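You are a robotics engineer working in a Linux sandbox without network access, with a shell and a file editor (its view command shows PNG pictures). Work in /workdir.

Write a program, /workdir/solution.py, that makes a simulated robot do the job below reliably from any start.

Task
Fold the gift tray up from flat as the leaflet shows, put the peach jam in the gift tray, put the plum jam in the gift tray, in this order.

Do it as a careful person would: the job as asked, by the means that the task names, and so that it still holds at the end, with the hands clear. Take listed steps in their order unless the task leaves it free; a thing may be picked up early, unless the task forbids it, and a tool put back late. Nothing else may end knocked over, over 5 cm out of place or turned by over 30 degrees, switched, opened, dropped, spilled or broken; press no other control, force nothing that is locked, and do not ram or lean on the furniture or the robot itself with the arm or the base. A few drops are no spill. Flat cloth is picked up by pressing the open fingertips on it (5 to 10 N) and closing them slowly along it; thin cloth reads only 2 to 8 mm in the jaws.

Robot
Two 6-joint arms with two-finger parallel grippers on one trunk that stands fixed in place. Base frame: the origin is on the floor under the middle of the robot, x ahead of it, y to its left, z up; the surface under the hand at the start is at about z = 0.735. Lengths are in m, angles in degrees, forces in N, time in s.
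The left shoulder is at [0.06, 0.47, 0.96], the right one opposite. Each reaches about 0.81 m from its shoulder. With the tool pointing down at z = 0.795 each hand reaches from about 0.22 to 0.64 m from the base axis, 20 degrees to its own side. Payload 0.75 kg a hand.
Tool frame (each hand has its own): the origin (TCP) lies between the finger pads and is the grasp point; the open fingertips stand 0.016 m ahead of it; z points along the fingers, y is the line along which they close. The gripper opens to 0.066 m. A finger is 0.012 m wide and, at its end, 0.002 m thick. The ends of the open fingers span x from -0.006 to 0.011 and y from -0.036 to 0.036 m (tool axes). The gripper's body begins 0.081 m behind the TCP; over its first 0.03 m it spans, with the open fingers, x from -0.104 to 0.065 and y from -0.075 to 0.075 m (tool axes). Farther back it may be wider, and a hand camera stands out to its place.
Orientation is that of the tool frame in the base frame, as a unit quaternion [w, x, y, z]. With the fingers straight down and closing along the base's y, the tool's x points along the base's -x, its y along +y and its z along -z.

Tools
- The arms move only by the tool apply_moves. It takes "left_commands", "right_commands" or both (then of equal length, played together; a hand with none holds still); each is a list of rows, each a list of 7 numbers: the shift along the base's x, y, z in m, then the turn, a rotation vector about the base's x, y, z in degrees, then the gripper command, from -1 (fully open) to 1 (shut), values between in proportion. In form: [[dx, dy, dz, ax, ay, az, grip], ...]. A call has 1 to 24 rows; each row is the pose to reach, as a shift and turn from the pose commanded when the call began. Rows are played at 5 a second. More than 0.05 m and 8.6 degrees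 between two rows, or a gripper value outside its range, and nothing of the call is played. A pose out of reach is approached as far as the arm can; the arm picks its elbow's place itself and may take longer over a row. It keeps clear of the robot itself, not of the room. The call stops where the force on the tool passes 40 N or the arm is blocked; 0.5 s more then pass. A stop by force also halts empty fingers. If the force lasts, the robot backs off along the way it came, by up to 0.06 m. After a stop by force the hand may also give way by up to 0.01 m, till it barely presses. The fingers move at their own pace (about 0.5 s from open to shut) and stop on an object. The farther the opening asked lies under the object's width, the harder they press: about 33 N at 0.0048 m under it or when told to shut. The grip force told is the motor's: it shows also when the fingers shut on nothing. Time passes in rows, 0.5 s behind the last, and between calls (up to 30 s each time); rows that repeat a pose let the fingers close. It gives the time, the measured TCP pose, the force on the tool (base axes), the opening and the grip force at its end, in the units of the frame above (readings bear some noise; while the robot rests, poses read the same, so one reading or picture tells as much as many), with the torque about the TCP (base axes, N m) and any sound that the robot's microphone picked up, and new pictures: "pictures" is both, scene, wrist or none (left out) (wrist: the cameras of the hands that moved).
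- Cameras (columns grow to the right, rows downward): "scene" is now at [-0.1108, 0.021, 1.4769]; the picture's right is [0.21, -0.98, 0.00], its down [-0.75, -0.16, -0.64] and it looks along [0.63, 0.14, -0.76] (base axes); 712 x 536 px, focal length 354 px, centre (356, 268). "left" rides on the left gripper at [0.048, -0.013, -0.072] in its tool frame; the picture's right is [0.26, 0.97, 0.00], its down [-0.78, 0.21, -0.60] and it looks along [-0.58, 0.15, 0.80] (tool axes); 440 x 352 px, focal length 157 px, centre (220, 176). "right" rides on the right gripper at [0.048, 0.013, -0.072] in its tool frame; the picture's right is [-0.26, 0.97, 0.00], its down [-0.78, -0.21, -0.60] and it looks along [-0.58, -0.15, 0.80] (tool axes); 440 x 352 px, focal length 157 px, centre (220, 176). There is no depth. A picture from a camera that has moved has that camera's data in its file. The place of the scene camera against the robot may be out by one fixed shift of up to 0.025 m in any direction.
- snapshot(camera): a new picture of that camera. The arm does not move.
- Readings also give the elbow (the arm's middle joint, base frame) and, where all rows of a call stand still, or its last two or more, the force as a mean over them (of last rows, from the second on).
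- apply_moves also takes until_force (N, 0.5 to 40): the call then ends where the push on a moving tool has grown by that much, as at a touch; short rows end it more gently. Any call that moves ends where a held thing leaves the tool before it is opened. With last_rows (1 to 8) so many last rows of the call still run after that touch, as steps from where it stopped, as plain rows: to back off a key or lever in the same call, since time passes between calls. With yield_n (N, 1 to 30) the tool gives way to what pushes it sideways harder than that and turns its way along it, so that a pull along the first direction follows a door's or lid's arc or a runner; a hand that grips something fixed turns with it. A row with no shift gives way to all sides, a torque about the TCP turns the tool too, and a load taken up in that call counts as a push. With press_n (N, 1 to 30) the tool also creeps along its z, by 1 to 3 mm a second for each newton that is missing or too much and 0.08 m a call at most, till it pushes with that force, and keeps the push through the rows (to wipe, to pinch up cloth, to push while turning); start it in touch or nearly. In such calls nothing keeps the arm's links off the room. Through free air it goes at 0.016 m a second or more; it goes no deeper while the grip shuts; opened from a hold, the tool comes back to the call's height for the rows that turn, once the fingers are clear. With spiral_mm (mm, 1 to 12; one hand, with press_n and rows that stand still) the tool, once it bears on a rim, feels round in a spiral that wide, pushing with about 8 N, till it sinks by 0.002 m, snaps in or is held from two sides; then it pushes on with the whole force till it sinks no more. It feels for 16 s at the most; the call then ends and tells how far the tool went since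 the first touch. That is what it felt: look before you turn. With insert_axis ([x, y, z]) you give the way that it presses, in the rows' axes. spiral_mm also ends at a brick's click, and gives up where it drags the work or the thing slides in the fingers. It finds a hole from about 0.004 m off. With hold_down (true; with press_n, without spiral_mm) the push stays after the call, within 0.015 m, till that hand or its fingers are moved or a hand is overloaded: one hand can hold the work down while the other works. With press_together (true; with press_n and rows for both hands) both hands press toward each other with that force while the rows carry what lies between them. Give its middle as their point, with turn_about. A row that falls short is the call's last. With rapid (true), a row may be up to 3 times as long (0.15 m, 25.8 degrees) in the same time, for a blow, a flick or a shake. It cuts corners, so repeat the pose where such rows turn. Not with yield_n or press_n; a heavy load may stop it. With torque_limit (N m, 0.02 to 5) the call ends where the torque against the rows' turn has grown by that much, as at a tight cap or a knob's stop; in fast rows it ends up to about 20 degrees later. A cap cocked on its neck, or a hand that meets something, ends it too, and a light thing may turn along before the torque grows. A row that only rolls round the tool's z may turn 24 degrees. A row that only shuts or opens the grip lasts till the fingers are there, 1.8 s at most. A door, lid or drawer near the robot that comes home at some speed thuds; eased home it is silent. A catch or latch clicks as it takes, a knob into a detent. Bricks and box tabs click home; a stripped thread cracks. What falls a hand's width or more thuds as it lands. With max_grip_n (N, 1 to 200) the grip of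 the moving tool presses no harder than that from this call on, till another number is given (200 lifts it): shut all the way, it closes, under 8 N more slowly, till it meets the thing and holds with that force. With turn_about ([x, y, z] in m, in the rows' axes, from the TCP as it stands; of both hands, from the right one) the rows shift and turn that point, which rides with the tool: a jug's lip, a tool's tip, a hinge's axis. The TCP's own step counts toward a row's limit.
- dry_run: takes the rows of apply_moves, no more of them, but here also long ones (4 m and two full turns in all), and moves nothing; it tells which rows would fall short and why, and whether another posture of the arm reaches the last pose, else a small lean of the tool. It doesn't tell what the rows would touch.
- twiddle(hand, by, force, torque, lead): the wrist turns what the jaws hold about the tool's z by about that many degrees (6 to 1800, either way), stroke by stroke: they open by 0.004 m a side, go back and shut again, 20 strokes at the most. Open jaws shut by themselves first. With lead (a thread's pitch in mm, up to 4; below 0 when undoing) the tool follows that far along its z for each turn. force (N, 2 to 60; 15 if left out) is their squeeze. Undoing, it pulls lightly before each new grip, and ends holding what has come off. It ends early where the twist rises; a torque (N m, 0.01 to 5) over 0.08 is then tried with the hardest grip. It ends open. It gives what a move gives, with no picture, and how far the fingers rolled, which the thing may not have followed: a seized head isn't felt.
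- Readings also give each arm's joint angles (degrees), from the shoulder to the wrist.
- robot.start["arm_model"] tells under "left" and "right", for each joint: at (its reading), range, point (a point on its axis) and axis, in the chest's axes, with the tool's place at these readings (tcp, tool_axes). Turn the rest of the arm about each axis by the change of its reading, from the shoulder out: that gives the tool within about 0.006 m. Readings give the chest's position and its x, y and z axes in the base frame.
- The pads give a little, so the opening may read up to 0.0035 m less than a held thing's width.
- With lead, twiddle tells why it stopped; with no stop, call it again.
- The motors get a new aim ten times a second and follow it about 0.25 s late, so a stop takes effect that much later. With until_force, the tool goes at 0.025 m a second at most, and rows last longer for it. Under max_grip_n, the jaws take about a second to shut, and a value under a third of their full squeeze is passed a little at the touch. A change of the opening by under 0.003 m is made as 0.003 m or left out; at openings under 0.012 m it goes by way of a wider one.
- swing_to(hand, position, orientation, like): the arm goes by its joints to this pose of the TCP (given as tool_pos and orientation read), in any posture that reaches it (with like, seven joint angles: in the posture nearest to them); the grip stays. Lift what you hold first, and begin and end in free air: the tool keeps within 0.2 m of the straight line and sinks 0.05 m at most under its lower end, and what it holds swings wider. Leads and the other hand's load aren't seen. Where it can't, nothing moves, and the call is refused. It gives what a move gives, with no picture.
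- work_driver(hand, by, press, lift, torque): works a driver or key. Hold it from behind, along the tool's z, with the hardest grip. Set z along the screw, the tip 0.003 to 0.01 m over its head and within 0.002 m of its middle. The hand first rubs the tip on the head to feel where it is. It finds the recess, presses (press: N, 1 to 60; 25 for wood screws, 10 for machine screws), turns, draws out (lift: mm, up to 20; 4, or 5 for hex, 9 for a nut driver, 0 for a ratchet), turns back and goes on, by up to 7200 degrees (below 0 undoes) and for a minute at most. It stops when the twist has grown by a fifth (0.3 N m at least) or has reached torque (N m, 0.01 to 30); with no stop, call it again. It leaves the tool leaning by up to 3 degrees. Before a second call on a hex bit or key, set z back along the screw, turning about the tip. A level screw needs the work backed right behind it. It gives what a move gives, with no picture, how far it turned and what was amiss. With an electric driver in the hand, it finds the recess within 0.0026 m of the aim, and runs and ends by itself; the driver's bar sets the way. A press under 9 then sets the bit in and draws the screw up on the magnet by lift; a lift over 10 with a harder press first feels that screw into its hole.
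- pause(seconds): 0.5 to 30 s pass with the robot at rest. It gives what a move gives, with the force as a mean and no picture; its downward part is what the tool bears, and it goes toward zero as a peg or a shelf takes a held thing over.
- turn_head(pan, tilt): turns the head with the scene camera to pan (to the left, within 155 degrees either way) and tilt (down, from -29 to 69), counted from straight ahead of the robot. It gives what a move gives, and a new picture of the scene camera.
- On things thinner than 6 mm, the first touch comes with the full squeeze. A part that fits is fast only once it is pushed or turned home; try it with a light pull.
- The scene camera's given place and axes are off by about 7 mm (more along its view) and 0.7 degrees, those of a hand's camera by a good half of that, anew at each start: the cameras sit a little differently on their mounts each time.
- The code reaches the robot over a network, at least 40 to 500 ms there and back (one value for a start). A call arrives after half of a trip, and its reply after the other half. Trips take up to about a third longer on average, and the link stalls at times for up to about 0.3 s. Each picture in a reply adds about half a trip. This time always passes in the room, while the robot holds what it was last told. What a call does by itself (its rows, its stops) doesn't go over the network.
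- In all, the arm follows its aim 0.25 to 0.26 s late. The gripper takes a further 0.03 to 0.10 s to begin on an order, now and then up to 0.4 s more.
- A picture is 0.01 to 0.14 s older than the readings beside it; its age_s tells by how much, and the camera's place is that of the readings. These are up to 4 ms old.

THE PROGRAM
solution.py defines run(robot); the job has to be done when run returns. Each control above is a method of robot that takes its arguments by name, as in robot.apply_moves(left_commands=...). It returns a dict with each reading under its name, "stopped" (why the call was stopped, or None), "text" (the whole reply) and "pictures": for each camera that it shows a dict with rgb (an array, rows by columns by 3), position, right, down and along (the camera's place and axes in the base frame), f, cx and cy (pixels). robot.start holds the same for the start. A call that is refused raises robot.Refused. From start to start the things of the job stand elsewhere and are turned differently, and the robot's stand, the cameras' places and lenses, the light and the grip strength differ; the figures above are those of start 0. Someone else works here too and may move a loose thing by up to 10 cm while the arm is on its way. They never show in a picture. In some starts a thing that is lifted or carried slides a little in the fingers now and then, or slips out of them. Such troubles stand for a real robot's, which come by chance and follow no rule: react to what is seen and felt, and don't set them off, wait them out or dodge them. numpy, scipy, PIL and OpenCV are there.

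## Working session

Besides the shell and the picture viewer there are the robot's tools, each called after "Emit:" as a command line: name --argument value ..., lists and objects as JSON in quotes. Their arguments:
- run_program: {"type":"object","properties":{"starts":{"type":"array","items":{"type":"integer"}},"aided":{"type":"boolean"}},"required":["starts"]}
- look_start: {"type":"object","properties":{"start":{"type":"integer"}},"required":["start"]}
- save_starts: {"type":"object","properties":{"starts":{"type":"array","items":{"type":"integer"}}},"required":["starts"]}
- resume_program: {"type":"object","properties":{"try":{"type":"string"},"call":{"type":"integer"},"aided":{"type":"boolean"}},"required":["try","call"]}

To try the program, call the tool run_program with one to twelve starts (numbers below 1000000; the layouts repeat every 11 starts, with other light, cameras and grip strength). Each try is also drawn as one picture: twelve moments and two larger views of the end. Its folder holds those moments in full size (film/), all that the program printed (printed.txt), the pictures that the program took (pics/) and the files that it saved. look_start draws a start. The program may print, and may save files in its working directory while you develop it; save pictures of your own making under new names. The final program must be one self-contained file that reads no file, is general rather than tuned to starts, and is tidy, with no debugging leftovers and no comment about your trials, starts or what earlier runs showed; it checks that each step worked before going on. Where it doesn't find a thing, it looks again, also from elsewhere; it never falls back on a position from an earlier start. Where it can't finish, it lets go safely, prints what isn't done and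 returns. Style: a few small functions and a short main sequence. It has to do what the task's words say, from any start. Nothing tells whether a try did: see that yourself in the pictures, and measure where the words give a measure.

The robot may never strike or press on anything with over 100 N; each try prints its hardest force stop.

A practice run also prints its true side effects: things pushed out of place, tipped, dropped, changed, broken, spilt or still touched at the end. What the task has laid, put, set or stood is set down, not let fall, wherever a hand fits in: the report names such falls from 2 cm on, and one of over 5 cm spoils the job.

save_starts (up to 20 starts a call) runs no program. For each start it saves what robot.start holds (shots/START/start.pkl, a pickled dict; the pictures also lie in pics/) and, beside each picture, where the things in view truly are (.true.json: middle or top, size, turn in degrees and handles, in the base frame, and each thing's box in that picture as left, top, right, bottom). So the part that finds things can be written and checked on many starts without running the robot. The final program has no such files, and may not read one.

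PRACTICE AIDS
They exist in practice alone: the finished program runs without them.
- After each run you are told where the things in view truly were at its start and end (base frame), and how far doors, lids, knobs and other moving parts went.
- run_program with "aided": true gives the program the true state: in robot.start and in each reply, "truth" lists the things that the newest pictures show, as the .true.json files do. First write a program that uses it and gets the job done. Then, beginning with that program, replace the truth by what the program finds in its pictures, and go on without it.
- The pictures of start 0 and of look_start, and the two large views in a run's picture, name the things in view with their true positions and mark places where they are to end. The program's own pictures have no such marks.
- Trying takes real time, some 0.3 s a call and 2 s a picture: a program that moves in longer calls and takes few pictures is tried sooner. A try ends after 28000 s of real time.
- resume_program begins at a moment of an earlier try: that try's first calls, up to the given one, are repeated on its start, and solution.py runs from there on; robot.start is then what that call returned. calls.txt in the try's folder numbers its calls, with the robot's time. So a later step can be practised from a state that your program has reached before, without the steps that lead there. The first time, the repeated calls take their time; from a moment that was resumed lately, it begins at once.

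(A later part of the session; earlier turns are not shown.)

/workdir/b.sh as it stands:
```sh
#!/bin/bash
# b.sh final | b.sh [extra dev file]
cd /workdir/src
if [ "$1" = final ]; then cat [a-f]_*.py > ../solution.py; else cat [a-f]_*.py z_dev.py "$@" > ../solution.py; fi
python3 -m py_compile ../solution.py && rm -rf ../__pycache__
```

```bash
cd /workdir; cat src/d_fold.py
```

```text
# ---------------------------------------------------------------- folding

# Where the tray is to lie for each long wall and for the ends, within the arms' reach and clear of the jars;
# then how far off that it may be.
WALL_POSES = {-1: ((0.42, -0.058, 0), (0.022, 0.032, 9)), 1: ((0.405, -0.093, 0), (0.02, 0.018, 9))}
ENDS_POSE, ENDS_RANGE = (0.345, -0.1, -90), ((0.345, -0.075, -90), (0.017, 0.045, 8))
ROLL_Y = -0.05    # where either hand can lean in over an end


class Side:
    """The side of the tray that faces an arm. Places are (outward, ahead, up) in mm from the tray's middle."""

    def __init__(self, arm, shift=0):
        x, y, yaw = arm.cell.belief.mean[POSE]
        self.middle, self.yaw, self.sign = vec(x, y, TABLE) + shift, wrap(yaw, 90), arm.sign
        self.out = heading(self.yaw + 90 * self.sign)

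    def place(self, out, ahead, up):
        return self.middle + (out * self.out + ahead * heading(self.yaw) + up * UP) / 1000

    def hand(self, out, ahead, up, jaws, look, tilt, toward=90):
        """The camera faces `look` and the fingers tilt `toward`, both in degrees from ahead round to this side."""
        axes = hand_axes(self.yaw + self.sign * look, self.yaw + self.sign * toward, tilt)
        return Aim(self.place(out, ahead, up), axes, jaws)

    def outer(self, out, ahead, up, lean, jaws):
        """The hand leans outward and closes across the side; its outer fingertip is at the place."""
        c, s = cos_sin(lean)
        return self.hand(out - c * jaws / 2, ahead, up + s * jaws / 2, jaws, 0, -lean)

    def inner(self, out, ahead, up, lean, jaws):
        """The same for the inner fingertip."""
        return self.outer(out, ahead, up, lean, -jaws).opened(jaws)

    def over_wall(self, ahead, up, jaws):
        """The other hand, set to grip a long wall while this side's end is folded."""
        return self.hand(-30, ahead, up, jaws, -90, 20)


def approach(cell, *aims):
    """Bring the hands to where a step begins, and see from there that it is still the right step."""
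    step, place = next_step(cell), cell.belief.mean[:2].copy()
    for arm, aim in aims:
        arm.travel(aim)
    cell.look(*(arm for arm, _ in aims))
    if next_step(cell) != step or norm(cell.belief.mean[:2] - place) > 0.03:
        raise Trouble("the tray has changed")


def reaching(arm, place, up, most_tilt):
    """The shut fingers `up` mm over a place on the table, tilted away from the shoulder to reach far."""
    tip = vec(*place[:2], TABLE + up / 1000)
    outward = bearing(tip - arm.shoulder)
    return Aim(tip, hand_axes(outward, outward, np.interp(arm.distance(tip), (0.47, 0.67), (0, most_tilt))), SHUT)


def drag_tray(cell, goal, along=0):
    """Draw the tray back within reach, by a fingertip that presses on its floor `along` mm from the middle."""
    arm = cell.left if cell.belief.mean[1] > 0 else cell.right

    def finger(pose, up):
        return reaching(arm, pose[:2] + along / 1000 * heading(cell.belief.mean[2])[:2], up, 30)

    cell.park(cell.other(arm))
    approach(cell, (arm, finger(cell.belief.mean, 90).opened(OPEN)))
    start, end = finger(cell.belief.mean, 4), finger(goal, 4)
    cell.belief.expect(POSE, [*goal[:2], cell.belief.mean[2]], (0.015, 0.015, 10))
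    arm.fly(*[start.raised(86)] * 3, start.raised(16))
    arm.move(start, start.leaning(0), start.leaning(8), end.leaning(8), end.leaning(0), step=0.008)
    arm.move(end.raised(86))
    cell.find_tray()


def shove_blank(cell, goal):
    """Turn and push the flat blank by two fingertips in opposite notches of its outline."""
    state, arms = cell.belief.mean, cell.arms
    state[2] = wrap(state[2], 180)
    sense = 1 if state[2] < 0 else -1

    def pin(arm, pose, gap, up):
        notch = (54 + gap) * heading(pose[2] + 90) - sense * (142 + gap) * heading(pose[2])
        return reaching(arm, pose[:2] + arm.sign * notch[:2] / 1000, up, 40)

    if norm(state[:2] - goal[:2]) > 0.12 or not all(arm.reaches(pin(arm, state, 16, 0).tip, 0.715) for arm in arms):
        return drag_tray(cell, goal)
    cell.park(*arms)
    approach(cell, *((arm, pin(arm, state, 16, 80).opened(OPEN)) for arm in arms))
    start = cell.belief.mean[POSE]
    end = goal + np.r_[np.clip(goal[:2] - start[:2], -0.007, 0.007), 5 * sense]
    poses = np.linspace(start, end, int(max(abs(end - start) / (0.006, 0.006, 2))) + 2)[1:]
    cell.belief.expect(POSE, goal, (0.012, 0.012, 6))
    cell.play({arm: [pin(arm, start, 16, up) for up in (80, 80, 20, 5)] for arm in arms})
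    cell.play({arm: [pin(arm, start, 16, 5)] * 4 + [pin(arm, pose, 9, 5) for pose in poses] for arm in arms}, press_n=2)
    cell.play({arm: [pin(arm, end, 14, 25), pin(arm, end, 16, 85)] for arm in arms})
    cell.look(*arms)


def carry_tray(cell, goal):
    """Lift the tray a little by a standing wall, and set it down in another pose."""
    state = cell.belief.mean
    side = -1 if state[WALL[-1]] > STANDING else 1
    arm, flip = cell.right if side < 0 else cell.left, 180 * (state[2] < -105)

    def grip(pose, up):
        tip = vec(*pose[:2], TABLE) + (57 * side * heading(pose[2] + 90) + up * UP) / 1000
        return Aim(tip, hand_axes(pose[2] + flip), SHUT)

    if not arm.reaches(grip(state, 0).tip, 0.58) and norm(state[:2] - goal[:2]) > 0.025:
        return drag_tray(cell, goal)
    cell.park(cell.other(arm))
    approach(cell, (arm, grip(state, 90).opened(40)))
    start = cell.belief.mean[POSE]
    way = goal - start
    poses = [start + way * (t ** 3, t ** 3, t) + vec(0.02 * np.sin(np.pi * t), 0, 0)
             for t in np.linspace(0, 1, int(max(abs(way) / (0.02, 0.02, 5))) + 2)]
    grip_wall(arm, grip(start, 25), side * heading(start[2] + 90))
    cell.belief.expect([*POSE, WALL[side]], [*goal, 89], (0.01, 0.01, 4, 4))
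    arm.move(*(grip(pose, 40) for pose in poses), grip(goal, 25), carrying=True)
    release_wall(arm)
    cell.look(arm)


def pry_wall(cell, arm):
    """Press a fingertip against a lying wall's edge and draw it up by friction, as far as it will follow."""
    holder, side, crease = cell.other(arm), Side(arm), WALL[arm.sign]
    lean, grip = (12, 10) if cell.belief.mean[crease] < 3 else (20, 8)
    inward, down = -1.5 * grip * side.out, -6 * UP
    cell.belief.expect(crease, 15, 8, WALL_GUESSES)
    arm.fly(*(side.outer(116, -15, up, lean, 60) for up in (50, 25)), max_grip_n=200)
    arm.fly(side.outer(116, -15, 10, lean, 60))
    touch = side.outer(116, -15, 2, lean, 60)
    arm.move(touch, touch.leaning(6), step=0.008)
    holder.brace(9 * side.out - 22 * UP)
    arm.move(arm.aim.opened(SHUT), max_grip_n=4)
    jaws = arm.width()

    def edge(angle):
        c, s = cos_sin(angle)
        return side.outer(56.5 + 53.5 * c, -15, 2 + 53.5 * s, lean, jaws).opened(SHUT).pushing(inward)

    arm.move(*[edge(0).leaning(0).pushing(inward + down)] * 2, max_grip_n=grip)
    for first, last in (3, 22), (22, 26), (26, 32), (32, 55), (55, 55):
        arm.move(*map(edge, np.linspace(first, last, 10)))
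        if arm.width() < 2:
            break
    free = arm.aim.opened(OPEN)
    arm.move(free.by(0.004 * side.out), free.by(0.02 * side.out), free.by(0.04 * side.out).raised(10), max_grip_n=200)
    arm.fly(side.outer(135, -15, 65, 20, 60))
    holder.move(holder.aim.leaning(12))


def overfold_wall(cell, arm, last):
    """Fold a wall far past upright and press it down there, so that it springs back to stand."""
    side, crease = Side(arm), WALL[arm.sign]
    first = cell.belief.mean[crease]
    c, s = cos_sin(first)

    def finger(out, up):
        return side.outer(56.5 + out, 25, up, 38, SHUT)

    def behind(angle):
        c, s = cos_sin(angle)
        return finger(44.5 * c + 4 * s, 1.5 + 44.5 * s - 4 * c)

    cell.belief.expect(crease, 88, 6, WALL_GUESSES)
    cell.belief.expect([EAR[end, arm.sign] for end in END], -22, 12)
    arm.fly(finger(53.5 * c + 22, 53.5 * s + 32), finger(53.5 * c + 22, 53.5 * s + 12),
            finger(53.5 * c + 14, max(4, min(53.5 * s - 16, 42 * s))))
    arm.move(*map(behind, np.linspace(first + 15, 140, int((140 - first) / 6))),
             *(behind(angle).pushing(-15 * UP) for angle in (144, last)), step=0.012)
    cell.wait(6)
    arm.move(*map(behind, np.linspace(last, 70, 9)), finger(45, 50), finger(60, 80), step=0.012)
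    arm.fly(side.outer(135, -15, 85, 20, 60))


def grip_wall(arm, grip, outward):
    """Take a long wall, which may lean outward, between the jaws; that sets it upright."""
    around = grip.by(0.005 * outward).opened(40)
    arm.fly(around.raised(65), around)
    arm.move(grip.opened(40), grip, max_grip_n=25)
    if arm.width() < 0.8:
        raise Trouble("a long wall was missed")


def release_wall(arm):
    free = arm.aim._replace(push=0 * UP)
    arm.move(free, free.opened(34), free.opened(34), max_grip_n=200)
    arm.move(arm.aim.raised(65))


def floor_pin(side):
    return side.hand(-8, -15, 4.5, SHUT, -70, 24, 68)


def pin_floor(holder, side):
    press = floor_pin(side)
    holder.fly(press.raised(85), press.raised(22))
    holder.move(press, press.leaning(0), press.leaning(12), press.leaning(12))


def scoop_wall(cell, arm):
    """Lift the blank by its standing wall, lay the other wall's edge on a slanted finger, and sweep that wall up."""
    holder, side = cell.other(arm), Side(arm)
    grip_wall(holder, side.hand(-57, 0, 25, SHUT, 0, 0), -side.out)
    cell.belief.loosen(POSE, (0.004, 0.004, 2))
    cell.belief.expect([WALL[arm.sign], WALL[-arm.sign]], (30, 77), 6)
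    cell.belief.expect(WALL[arm.sign], 30, 6, WALL_GUESSES)
    holder.move(holder.aim.raised(12), side.hand(-62, 0, 65, SHUT, 0, 16), carrying=True)
    arm.fly(*(side.outer(122, 25, up, 40, 60) for up in (70, 30, 5)))
    arm.move(side.outer(92, 25, 5, 40, 60), step=0.01)
    holder.move(side.hand(-59, 0, 26, SHUT, 0, 8), step=0.008, carrying=True)
    release_wall(holder)
    pin_floor(holder, side)
    sweep = (88, 18, 35), (80, 30, 30), (66, 40, 25)
    arm.move(*(side.outer(out, 25, up, lean, 60) for out, up, lean in sweep), step=0.005)
    cell.wait(1)
    arm.move(side.outer(86, 25, 31, 30, 60), side.outer(120, 25, 35, 30, 60), side.outer(135, 25, 65, 20, 60))
    cell.look(arm)


def fold_wall(cell, arm):
    holder, crease, side = cell.other(arm), WALL[arm.sign], Side(arm)
    scoop = cell.belief.mean[crease] < PRIED and cell.belief.mean[WALL[-arm.sign]] > STANDING
    approach(cell, (arm, side.outer(125, -15, 75, 12, 60)),
             (holder, side.hand(-62, 0, 90, 40, 0, 0) if scoop else floor_pin(side).raised(85)))
    if scoop:
        scoop_wall(cell, arm)
    else:
        pin_floor(holder, Side(arm))
        for _ in range(5):
            if cell.belief.mean[crease] < PRIED:
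                pry_wall(cell, arm)
                cell.look(arm)
    if cell.belief.mean[crease] < PRIED:
        raise Trouble("a long wall stays down")
    for last in 155, 156, 158:
        overfold_wall(cell, arm, last)
        cell.look(arm)
        if cell.belief.mean[crease] > UPRIGHT:
            break
    cell.creased.add(arm.sign)
    holder.move(holder.aim.leaning(0), holder.aim.raised(85))


def fold_ear(cell, arm, side, wall):
    """Swing an ear far in with the shut fingers and hold it there, so that it springs back to lie across the end."""

    def behind(angle, gap=7, up=25):
        c, s = cos_sin(angle)
        return side.outer(90 + 40 * c + gap * s, wall * (56.5 - 40 * s + gap * c), up, 20, SHUT)

    cell.belief.doubt(EAR[-arm.sign, wall], EAR_GUESSES)
    cell.belief.loosen(WALL[wall], 5)
    arm.fly(behind(-40, 26, 75), behind(-40, 26, 30))
    arm.move(*map(behind, np.linspace(-35, 140, 20)))
    cell.belief.expect(EAR[-arm.sign, wall], 80, 4, EAR_GUESSES)
    cell.wait(4)
    arm.move(*map(behind, np.linspace(140, 75, 5)), behind(65), behind(65, up=75))


def fold_ears(cell, arm):
    """Fold in the ears of one end, while the other hand's open fingers hold the floor down and the walls apart."""
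    holder = cell.other(arm)

    def prop(up, jaws):
        return Side(arm).hand(-12, 0, up, jaws, -90, 22)

    approach(cell, (arm, Side(arm).outer(150, -98, 85, 20, SHUT)), (holder, prop(90, 40)))
    side, press = Side(arm), prop(4.5, OPEN)
    holder.fly(prop(90, 40), prop(20, 40))
    holder.move(*[press.raised(8)] * 3, press, press.leaning(0), press.leaning(10), press.leaning(10))
    for wall in -1, 1:
        if cell.belief.mean[EAR[-arm.sign, wall]] < STANDING:
            fold_ear(cell, arm, side, wall)
    free = press.raised(6)
    holder.move(press.leaning(0), free, free, *[free.opened(30)] * 3, free.raised(79).opened(30))
    cell.belief.loosen(POSE, (0.005, 0.005, 2))
    cell.look(*cell.arms)


def slide_tray(cell, holder, y):
    """Slide the held tray sideways, and hold it down there."""
    shift, held = vec(0, y - cell.belief.mean[1], 0), holder.aim
    if norm(shift) > 0.012:
        cell.belief.expect(1, y, 0.003)
        holder.move(held.leaning(0), held.raised(3), held.raised(3).by(shift), held.by(shift), carrying=True)
    holder.move(holder.aim.leaning(0), holder.aim.leaning(14))


def raise_flap(cell, arm):
    """Lift the tray, slip a finger under the flat end flap, and sweep it up over the ears."""
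    holder, side = cell.other(arm), Side(arm)
    held = holder.aim.raised(0)

    def finger(out, up, lean=32, jaws=OPEN):
        return side.outer(out, -12, up, lean, jaws)

    def under(angle):
        (c, s), radius = cos_sin(angle), np.interp(angle, (0, 30, 90), (102, 94, 86))
        return finger(94 + radius * c, radius * s, np.interp(angle, (30, 90), (32, 24)))

    cell.belief.expect(END[-arm.sign], FLAP_RAISED, 6, FLAP_GUESSES)
    holder.move(held.raised(30 if closed(cell, arm.sign) else 40), carrying=True)
    arm.fly(finger(222, 70), finger(222, 30), finger(220, 11))
    arm.move(finger(195, 11))
    holder.move(held, held.leaning(14), carrying=True)
    arm.move(*map(under, np.arange(8, 93, 7)), step=0.014)
    cell.wait(2)
    arm.move(finger(80, 85, 26, 58), finger(66, 79, 28, 52), step=0.005)
    cell.wait(2)
    arm.move(finger(100, 85, 24, 60), finger(145, 90, 20), finger(165, 128, 20))


def roll_flap(cell, arm):
    """Push the raised flap up, over and down into the tray, then pinch it against the outer wall."""
    side, creases = Side(arm), END[-arm.sign]
    reach, height = np.array(cos_sin(np.cumsum(cell.belief.mean[creases]))) @ (53.2, 6.7, 51) + (93.2, 1.5)
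    level = np.clip(height - 10, 70, 82)
    cell.belief.expect(creases, FLAP_LOCKED, 4, FLAP_GUESSES)
    arm.fly(*(side.inner(max(reach, 135) + 14, 0, up, 35, 60) for up in (max(height + 15, 95), level - 2)))
    over = ((112, level, 35, 60, 0), (88, level, 35, 60, 0), (68, min(level, 77), 35, 60, 0),
            (55, 66, 34, 58, 2), (49, 53, 30, 56, 4), (50, 41, 24, 51, 5),
            (56, 30, 17, 43, 5), (60, 22, 6, 40, 4), (64, 13, -6, 37, 3))
    aims = (side.inner(out, 0, up, lean, jaws).pushing(-force * UP) for out, up, lean, jaws, force in over)
    arm.move(*aims, step=0.012)
    arm.move(*(side.outer(103.5, 0, 17, -12, jaws).pushing(-3 * UP) for jaws in (36, 36, 32, 28, 24, 21, 18, 17)))


def seat_tabs(cell, arm, pinch):
    """Squeeze the doubled end wall to bring the tabs over their slots, then stroke it downward in a lighter pinch."""
    side = Side(arm)
    arm.move(side.hand(90, 0, max(20, 1000 * (arm.aim.tip[2] - TABLE)), 18, 0, 3), side.hand(90, 0, 26, 18, 0, 0))
    arm.move(*[arm.aim.opened(SHUT)] * 3, max_grip_n=18)
    arm.move(*[arm.aim] * 2, max_grip_n=pinch)
    arm.move(*(side.hand(90, 0, up, SHUT, 0, 0).leaning(1.3 * pinch) for up in (24, 20, 20, 16, 16, 12, 12)))
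    arm.move(*[arm.aim.raised(0).opened(24)] * 2, max_grip_n=200)


def press_ridge(arm):
    top = Side(arm).hand(88, 0, 56, SHUT, 90, 0)
    arm.fly(arm.aim.raised(65), top.raised(23), top.raised(8))
    arm.move(top, top.leaning(0), *[top.leaning(14)] * 3, top.leaning(0), top.raised(25))


def fold_end(cell, arm):
    holder, end = cell.other(arm), -arm.sign
    if not raised(cell, end):
        for wall in WALL:
            cell.belief.doubt(EAR[end, wall], EAR_GUESSES)
    approach(cell, (arm, Side(arm).outer(222, -12, 75, 32, OPEN)), (holder, Side(arm).over_wall(-62, 90, 40)))
    side, clicks = Side(arm), cell.clicks
    for wall in (-1,) if closed(cell, end) or closed(cell, -end) else (1, -1):
        grip_wall(holder, side.over_wall(56.5 * wall, 25, SHUT), wall * heading(side.yaw))
        cell.belief.expect(WALL[wall], 89, 3)
        if wall > 0:
            release_wall(holder)
    if not raised(cell, end):
        if arm is cell.left:
            slide_tray(cell, holder, ENDS_POSE[1])
        raise_flap(cell, arm)
    arm.fly(Side(arm, vec(0, ROLL_Y - cell.belief.mean[1], 0)).inner(170, 0, 115, 35, 60))
    slide_tray(cell, holder, ROLL_Y)
    cell.look(arm)
    if not raised(cell, end):
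        raise Trouble("an end flap stays down")
    if closed(cell, end):
        arm.fly(Side(arm).hand(90, 0, 85, 30, 0, 0), Side(arm).hand(90, 0, 26, 30, 0, 0))
    else:
        roll_flap(cell, arm)
    try:
        for pinch in 6, 9:
            if cell.clicks == clicks:
                seat_tabs(cell, arm, pinch)
        press_ridge(arm)
    finally:
        cell.tries[end] = cell.tries[end] - 1 if cell.clicks == clicks else 0
    arm.fly(Side(arm).outer(170, -12, 90, 25, 40))
    release_wall(holder)
    cell.look(*cell.arms)


def raised(cell, end):
    outer, top, _ = cell.belief.mean[END[end]]
    return outer + top > 48


def closed(cell, end):
    outer, top, inner = cell.belief.mean[END[end]]
    return outer > 78 and top + inner > 150


def next_step(cell):
    """What the leaflet asks for next, and with which arm or to which pose; None once the tray is folded."""
    state = cell.belief.mean

    def near(pose, tolerance):
        return cell.setbacks < 3 and (abs(state[POSE] - pose) < tolerance).all()

    for arm in cell.right, cell.left:
        if state[WALL[arm.sign]] < STANDING or arm.sign not in cell.creased:
            pose, tolerance = WALL_POSES[arm.sign]
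            if near(pose, tolerance):
                return fold_wall, arm
            return carry_tray if max(state[WALL[1]], state[WALL[-1]]) > STANDING else shove_blank, pose
    steps = [(fold_ears, arm) for arm in (cell.right, cell.left)
             if not closed(cell, -arm.sign) and min(state[EAR[-arm.sign, wall]] for wall in WALL) < STANDING]
    steps += [(fold_end, arm) for arm in (cell.left, cell.right)
              if not closed(cell, -arm.sign) or cell.tries[-arm.sign] > 0]
    if not steps:
        return None
    return steps[0] if near(*ENDS_RANGE) else (carry_tray, ENDS_POSE)


def fold_tray(cell):
    cell.find_tray()
    for _ in range(20):
        if not (step := next_step(cell)):
            return
        cell.setbacks += 1
        step[0](cell, *step[1:])
        cell.setbacks = 0
    raise Trouble("the tray does not come together")
```

```bash
cd /workdir; sed -n 85,135p src/b_tray.py; cat src/z_dev.py; ./b.sh; ls runs | tail -5
```

```text
# ---------------------------------------------------------------- cameras

def project(camera, points):
    ray = points - camera["position"]
    depth = np.maximum(ray @ camera["along"], 0.01)
    flat = np.stack([ray @ camera["right"], ray @ camera["down"]], -1) / depth[..., None]
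    return camera["f"] * flat + vec(camera["cx"], camera["cy"]) - 0.5


def pixel_grid(view):
    return np.moveaxis(np.indices(view["rgb"].shape[:2])[::-1], 0, -1)


def back_project(camera, pixels, z):
    flat = (pixels + 0.5 - vec(camera["cx"], camera["cy"])) / camera["f"]
    ray = flat[..., :1] * camera["right"] + flat[..., 1:] * camera["down"] + camera["along"]
    return camera["position"] + ray * (z - camera["position"][2]) / np.minimum(ray[..., 2:], -1e-3)


def displaced(camera, change, about=None):
    """The camera shifted by change[:3] and turned by change[3:]."""
    turn, about = turned(change[3:]), camera["position"] if about is None else about
    return dict(camera, position=about + change[:3] + turn @ (camera["position"] - about),
                **{axis: turn @ camera[axis] for axis in ("right", "down", "along")})


def corrected(view, estimate):
    change = estimate[CAMERA[view["name"]]]
    if view["name"] == "scene":
        return displaced(view, change)
    change = view["jacobian"] @ change
    return displaced(view, np.r_[np.radians(change[:3]), change[3:]], view["tcp"])


def sample(image, pixels):
    return ndimage.map_coordinates(image, [pixels[..., 1], pixels[..., 0]], order=1, mode="nearest")


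def hull_mask(camera, points):
    """The pixels that a convex body covers."""
    mask = np.zeros(camera["rgb"].shape[:2], "u1")
    if ((points - camera["position"]) @ camera["along"]).min() > 0.01:
        cv2.fillConvexPoly(mask, cv2.convexHull(np.round(project(camera, points) * 16).astype("i4")), 1, shift=4)
    return mask.view(bool)


# In the tool frame: the outline of an open fingertip, and the corners of a shut finger.
FINGER = np.array([(0.0109, 0.0403, 0.001), (0.008, 0.033, 0.016), (-0.002, 0.033, 0.016), (-0.0048, 0.033, 0.001)])
FINGER_BODY = np.array([(0.003 + x * half_width, y, z) for x in (-1, 1) for half_width, thickness, z in
                        ((0.0055, 0.001, 0.0165), (0.017, 0.032, -0.045)) for y in (-0.0005, thickness)])


# ======================= DEV ONLY =======================
import pickle as _pk, time as _time, sys as _sys
from PIL import Image as _Im
np.set_printoptions(precision=3, suppress=True, linewidth=200)
_N = [0]; _T = {}; _OFF = [np.zeros(3)]
_NAMES = ['back wall','front wall','right back ear','right front ear','left back ear','left front ear','right outer wall','right wall top','right inner wall','left outer wall','left wall top','left inner wall']
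_SHORT = 'w+ w- e++ e+- e-+ e-- o+ t+ i+ o- t- i-'.split()
def _log(*a):
    with open('dbg.txt', 'a') as f: print(*a, file=f)
def _truth(cell):
    g = _T.get('gift tray')
    if not g: return None
    yaw = g['yaw']; a = np.array([_T.get('gift tray ' + n, {}).get('now', 0) for n in _NAMES], float)
    if abs(wrap(yaw - cell.belief.mean[2])) > 90: a = a[[1,0,5,4,3,2,9,10,11,6,7,8]]; yaw += 180
    return np.r_[g['centre'][:2], cell.belief.mean[2] + wrap(yaw - cell.belief.mean[2]), a]
def _fmt(s):
    if s is None: return ''
    return '(%.0f %.0f %.0f) ' % (s[0]*1000, s[1]*1000, s[2]) + ' '.join('%s%.0f' % (n + ':', a) for n, a in zip(_SHORT, s[3:15]) if abs(a) > 1.5)
def _dump(cell):
    d = {k: v for k, v in cell.__dict__.items() if k not in ('robot', 'now', 'left', 'right', 'arms', 'belief')}
    arms = [dict({k: v for k, v in a.__dict__.items() if k not in ('cell', 'chain', 'row')}, row=(tuple(a.row.aim),) + tuple(a.row[1:]), chain=a.chain.__dict__) for a in cell.arms]
    _pk.dump((d, cell.belief.__dict__, arms, _T), open('state%03d.pkl' % _N[0], 'wb'))
def _load(robot, path):
    d, b, arms, T = _pk.load(open(path, 'rb')); _N[0] = int(path[-7:-4]); _T.update(T)
    cell = Cell.__new__(Cell); cell.__dict__.update(d); cell.robot, cell.now = robot, robot.start
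    cell.belief = Belief(); cell.belief.__dict__.update(b); out = []
    for a in arms:
        arm = Arm.__new__(Arm); arm.__dict__.update(a); arm.cell = cell; arm.chain = Chain.__new__(Chain); arm.chain.__dict__.update(a['chain'])
        arm.row = Row(Aim(*a['row'][0]), *a['row'][1:]); out.append(arm)
    cell.left, cell.right = cell.arms = tuple(out)
    return cell
_call0 = Cell.call; _HEARD = []
def _call(cell, name, **k):
    _dump(cell)
    try: r = _call0(cell, name, **k)
    except Trouble as t: _log('REFUSED', name, t); raise
    _N[0] += 1
    if _N[0] > 750: raise RuntimeError('call cap')
    for t in r.get('truth') or []: _T[t['name']] = t
    extra = [l[:160] for l in r['text'].split('\n') if name in ('apply_moves', 'swing_to', 'pause') and not l.startswith(('left_', 'right_', 'clock', 'chest', 'head pan', 'left joints', 'right joints', 'stops so far'))]
    if extra: _log('  #%d !!' % _N[0], *extra)
    return r
Cell.call = _call
_play0 = Cell.play
def _play(cell, aims, *a, **k):
    try: _play0(cell, aims, *a, **k)
    finally:
        f = _sys._getframe(1)
        while f.f_code.co_name in ('move', 'fly', 'travel', 'wrapped'): f = f.f_back
        m = cell.belief.mean; Y = turned(UP * m[2]).T
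        for arm in aims:
            tip = arm.aim_of(arm.read_joints() + arm.offsets, 0).tip
            _log('  #%d %s %s' % (_N[0], arm.name[0], f.f_code.co_name), np.round(1000 * Y @ (arm.aim.tip - vec(m[0], m[1], TABLE))).astype(int), 'd', np.round(1000 * Y @ (tip - arm.aim.tip)).astype(int),
                 'F%.0f' % norm(arm.read('wrist_force')), 'w%.1f' % arm.width(), ('hold %s' % np.round(Y @ cell.other(arm).read('wrist_force')).astype(int)) if len(aims) == 1 and cell.other(arm).aim.resting else '', '|', _fmt(_truth(cell)))
Cell.play = _play
def _overlay(view, est, name):
    cam = corrected(view, est); im = cv2.resize(view['rgb'], None, fx=2, fy=2, interpolation=cv2.INTER_CUBIC)
    for o, a, b, n, shape in panels(est):
        P = o + (shape[:, :1] * a + shape[:, 1:] * b) / 1000
        if ((P - cam['position']) @ cam['along']).min() > 0.012: cv2.polylines(im, [np.round(((project(cam, P) + .5) * 2 - .5) * 16).astype('i4')], True, (0, 255, 255), 1, cv2.LINE_AA, 4)
    _Im.fromarray(im).save(name, quality=85)
_fine0 = Belief.fine_fit; _CELL = []
def _fine(b, views, prior, est):
    t0 = _time.time(); mean, cov = _fine0(b, views, prior, est); cell = _CELL[0]
    _pk.dump((dict(b.__dict__), [{k: v for k, v in w.items() if k not in ('redness', 'ratio', 'lit', 'vote')} for w in views], _truth(cell)), open('look%03d.pkl' % _N[0], 'wb'))
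    _log(' LOOK #%d %s agr %.2f %.2f' % (_N[0], ''.join(v['name'][0] for v in views), *agreement(views, mean)), _fmt(mean), np.round(mean[18:21], 1), np.round(mean[24:27], 1))
    _log(' TRUE', _fmt(_truth(cell)))
    for v in views: _overlay(v, mean, 'o%03d_%s.jpg' % (_N[0], v['name']))
    return mean, cov
Belief.fine_fit = _fine
_init0 = Cell.__init__
def _init(cell, robot):
    _init0(cell, robot); _CELL[:] = [cell]
    for t in robot.start.get('truth') or []: _T[t['name']] = t
Cell.__init__ = _init
def _trace(name):
    f = globals()[name]
    def wrapped(*a, **k):
        _log('STEP #%d' % _N[0], name, *[x.name if isinstance(x, Arm) else x for x in a[1:] if isinstance(x, (Arm, str, int))])
        try: return f(*a, **k)
        except Trouble as t: _log('TROUBLE #%d' % _N[0], name, t); raise
    globals()[name] = wrapped
for _n in 'drag_tray shove_blank carry_tray fold_wall fold_ears fold_end fold_tray pack_jar'.split():
    if _n in globals(): _trace(_n)
def _resume(robot, path):
    cell = _load(robot, path); _CELL[:] = [cell]; return cell
_spot0 = spot_jar
def spot_jar(view, kind, *rise):
    t = _spot0(view, kind, *rise); g = _T.get(kind + ' jam', {})
    _Im.fromarray(view['rgb']).save('j%03d_%s.png' % (_N[0], view['name']))
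    _pk.dump(({k: v for k, v in view.items() if k not in ('redness', 'ratio', 'lit', 'vote')}, kind, rise, dict(_T)), open('jar%03d_%s.pkl' % (_N[0], kind), 'wb'))
    _log(' JAR #%d' % _N[0], kind, view['name'], None if t is None else np.round(t * 1000).astype(int), 'true', g.get('centre'), 'tilt', g.get('tilt'))
    return t
107_start848152
107_start941233
107_start965270
108_start379327
108_start941233
```

```bash
cd /workdir; ls -la --time-style=full-iso runs | tail -6; ls -la --time-style=full-iso src; ls runs/108_*| head -30; for d in runs/108_*; do echo $d; tail -5 $d/printed.txt; tail -1 $d/calls.txt; done
```

```text
drwxr-xr-x   4 agent agent   4096 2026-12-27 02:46:38.432357244 +0000 107_start730163
drwxr-xr-x   4 agent agent   4096 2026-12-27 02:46:47.540357628 +0000 107_start848152
drwxr-xr-x   4 agent agent   4096 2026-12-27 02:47:09.264358544 +0000 107_start941233
drwxr-xr-x   4 agent agent   4096 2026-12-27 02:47:25.136359214 +0000 107_start965270
drwxr-xr-x   4 agent agent  16384 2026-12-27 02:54:49.676377964 +0000 108_start379327
drwxr-xr-x   4 agent agent  20480 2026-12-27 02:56:51.660383109 +0000 108_start941233
total 96
drwxr-xr-x 2 agent agent  4096 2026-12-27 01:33:32.784145517 +0000 .
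drwxr-xr-x 8 agent agent  4096 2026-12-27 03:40:11.240492755 +0000 ..
-rw-r--r-- 1 agent agent 10938 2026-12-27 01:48:14.385941587 +0000 a_arm.py
-rw-r--r-- 1 agent agent 20766 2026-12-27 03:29:11.519123043 +0000 b_tray.py
-rw-r--r-- 1 agent agent  6128 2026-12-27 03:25:07.093143366 +0000 c_cell.py
-rw-r--r-- 1 agent agent 18889 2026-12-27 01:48:14.381938774 +0000 d_fold.py
-rw-r--r-- 1 agent agent  8388 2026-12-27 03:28:16.396869807 +0000 e_jar.py
-rw-r--r-- 1 agent agent  1145 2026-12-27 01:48:14.385809527 +0000 f_main.py
-rw-r--r-- 1 agent agent  5917 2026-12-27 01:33:32.784145517 +0000 z_dev.py
runs/108_start379327:
calls.txt
dbg.txt
film
film.png
look004.pkl
look009.pkl
look016.pkl
look025.pkl
look044.pkl
look049.pkl
look055.pkl
look064.pkl
look076.pkl
look081.pkl
look093.pkl
look098.pkl
look110.pkl
look115.pkl
look125.pkl
look130.pkl
look140.pkl
look145.pkl
look155.pkl
look160.pkl
look170.pkl
look175.pkl
look185.pkl
look190.pkl
look200.pkl
runs/108_start379327
Beginning anew: stopped in row 6 (left hand): the force on the tool passed its limit at 40 N (the readings are from after the stop); the commanded pose is now the measured one
Beginning anew: stopped in row 6 (left hand): the force on the tool passed its limit at 40 N (the readings are from after the stop); the commanded pose is now the measured one
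Beginning anew: stopped in row 6 (left hand): the force on the tool passed its limit at 40 N (the readings are from after the stop); the commanded pose is now the measured one
Beginning anew: stopped in row 6 (left hand): the force on the tool passed its limit at 40 N (the readings are from after the stop); the commanded pose is now the measured one
Not done: fold the gift tray; put the peach jam in the tray; put the plum jam in the tray
274 583.4 s apply_moves
runs/108_start941233
Beginning anew: the peach jam is gone
Beginning anew: the peach jam is gone
Beginning anew: the peach jam is gone
Beginning anew: the peach jam is gone
Not done: put the peach jam in the tray; put the plum jam in the tray
340 592.3 s apply_moves
```

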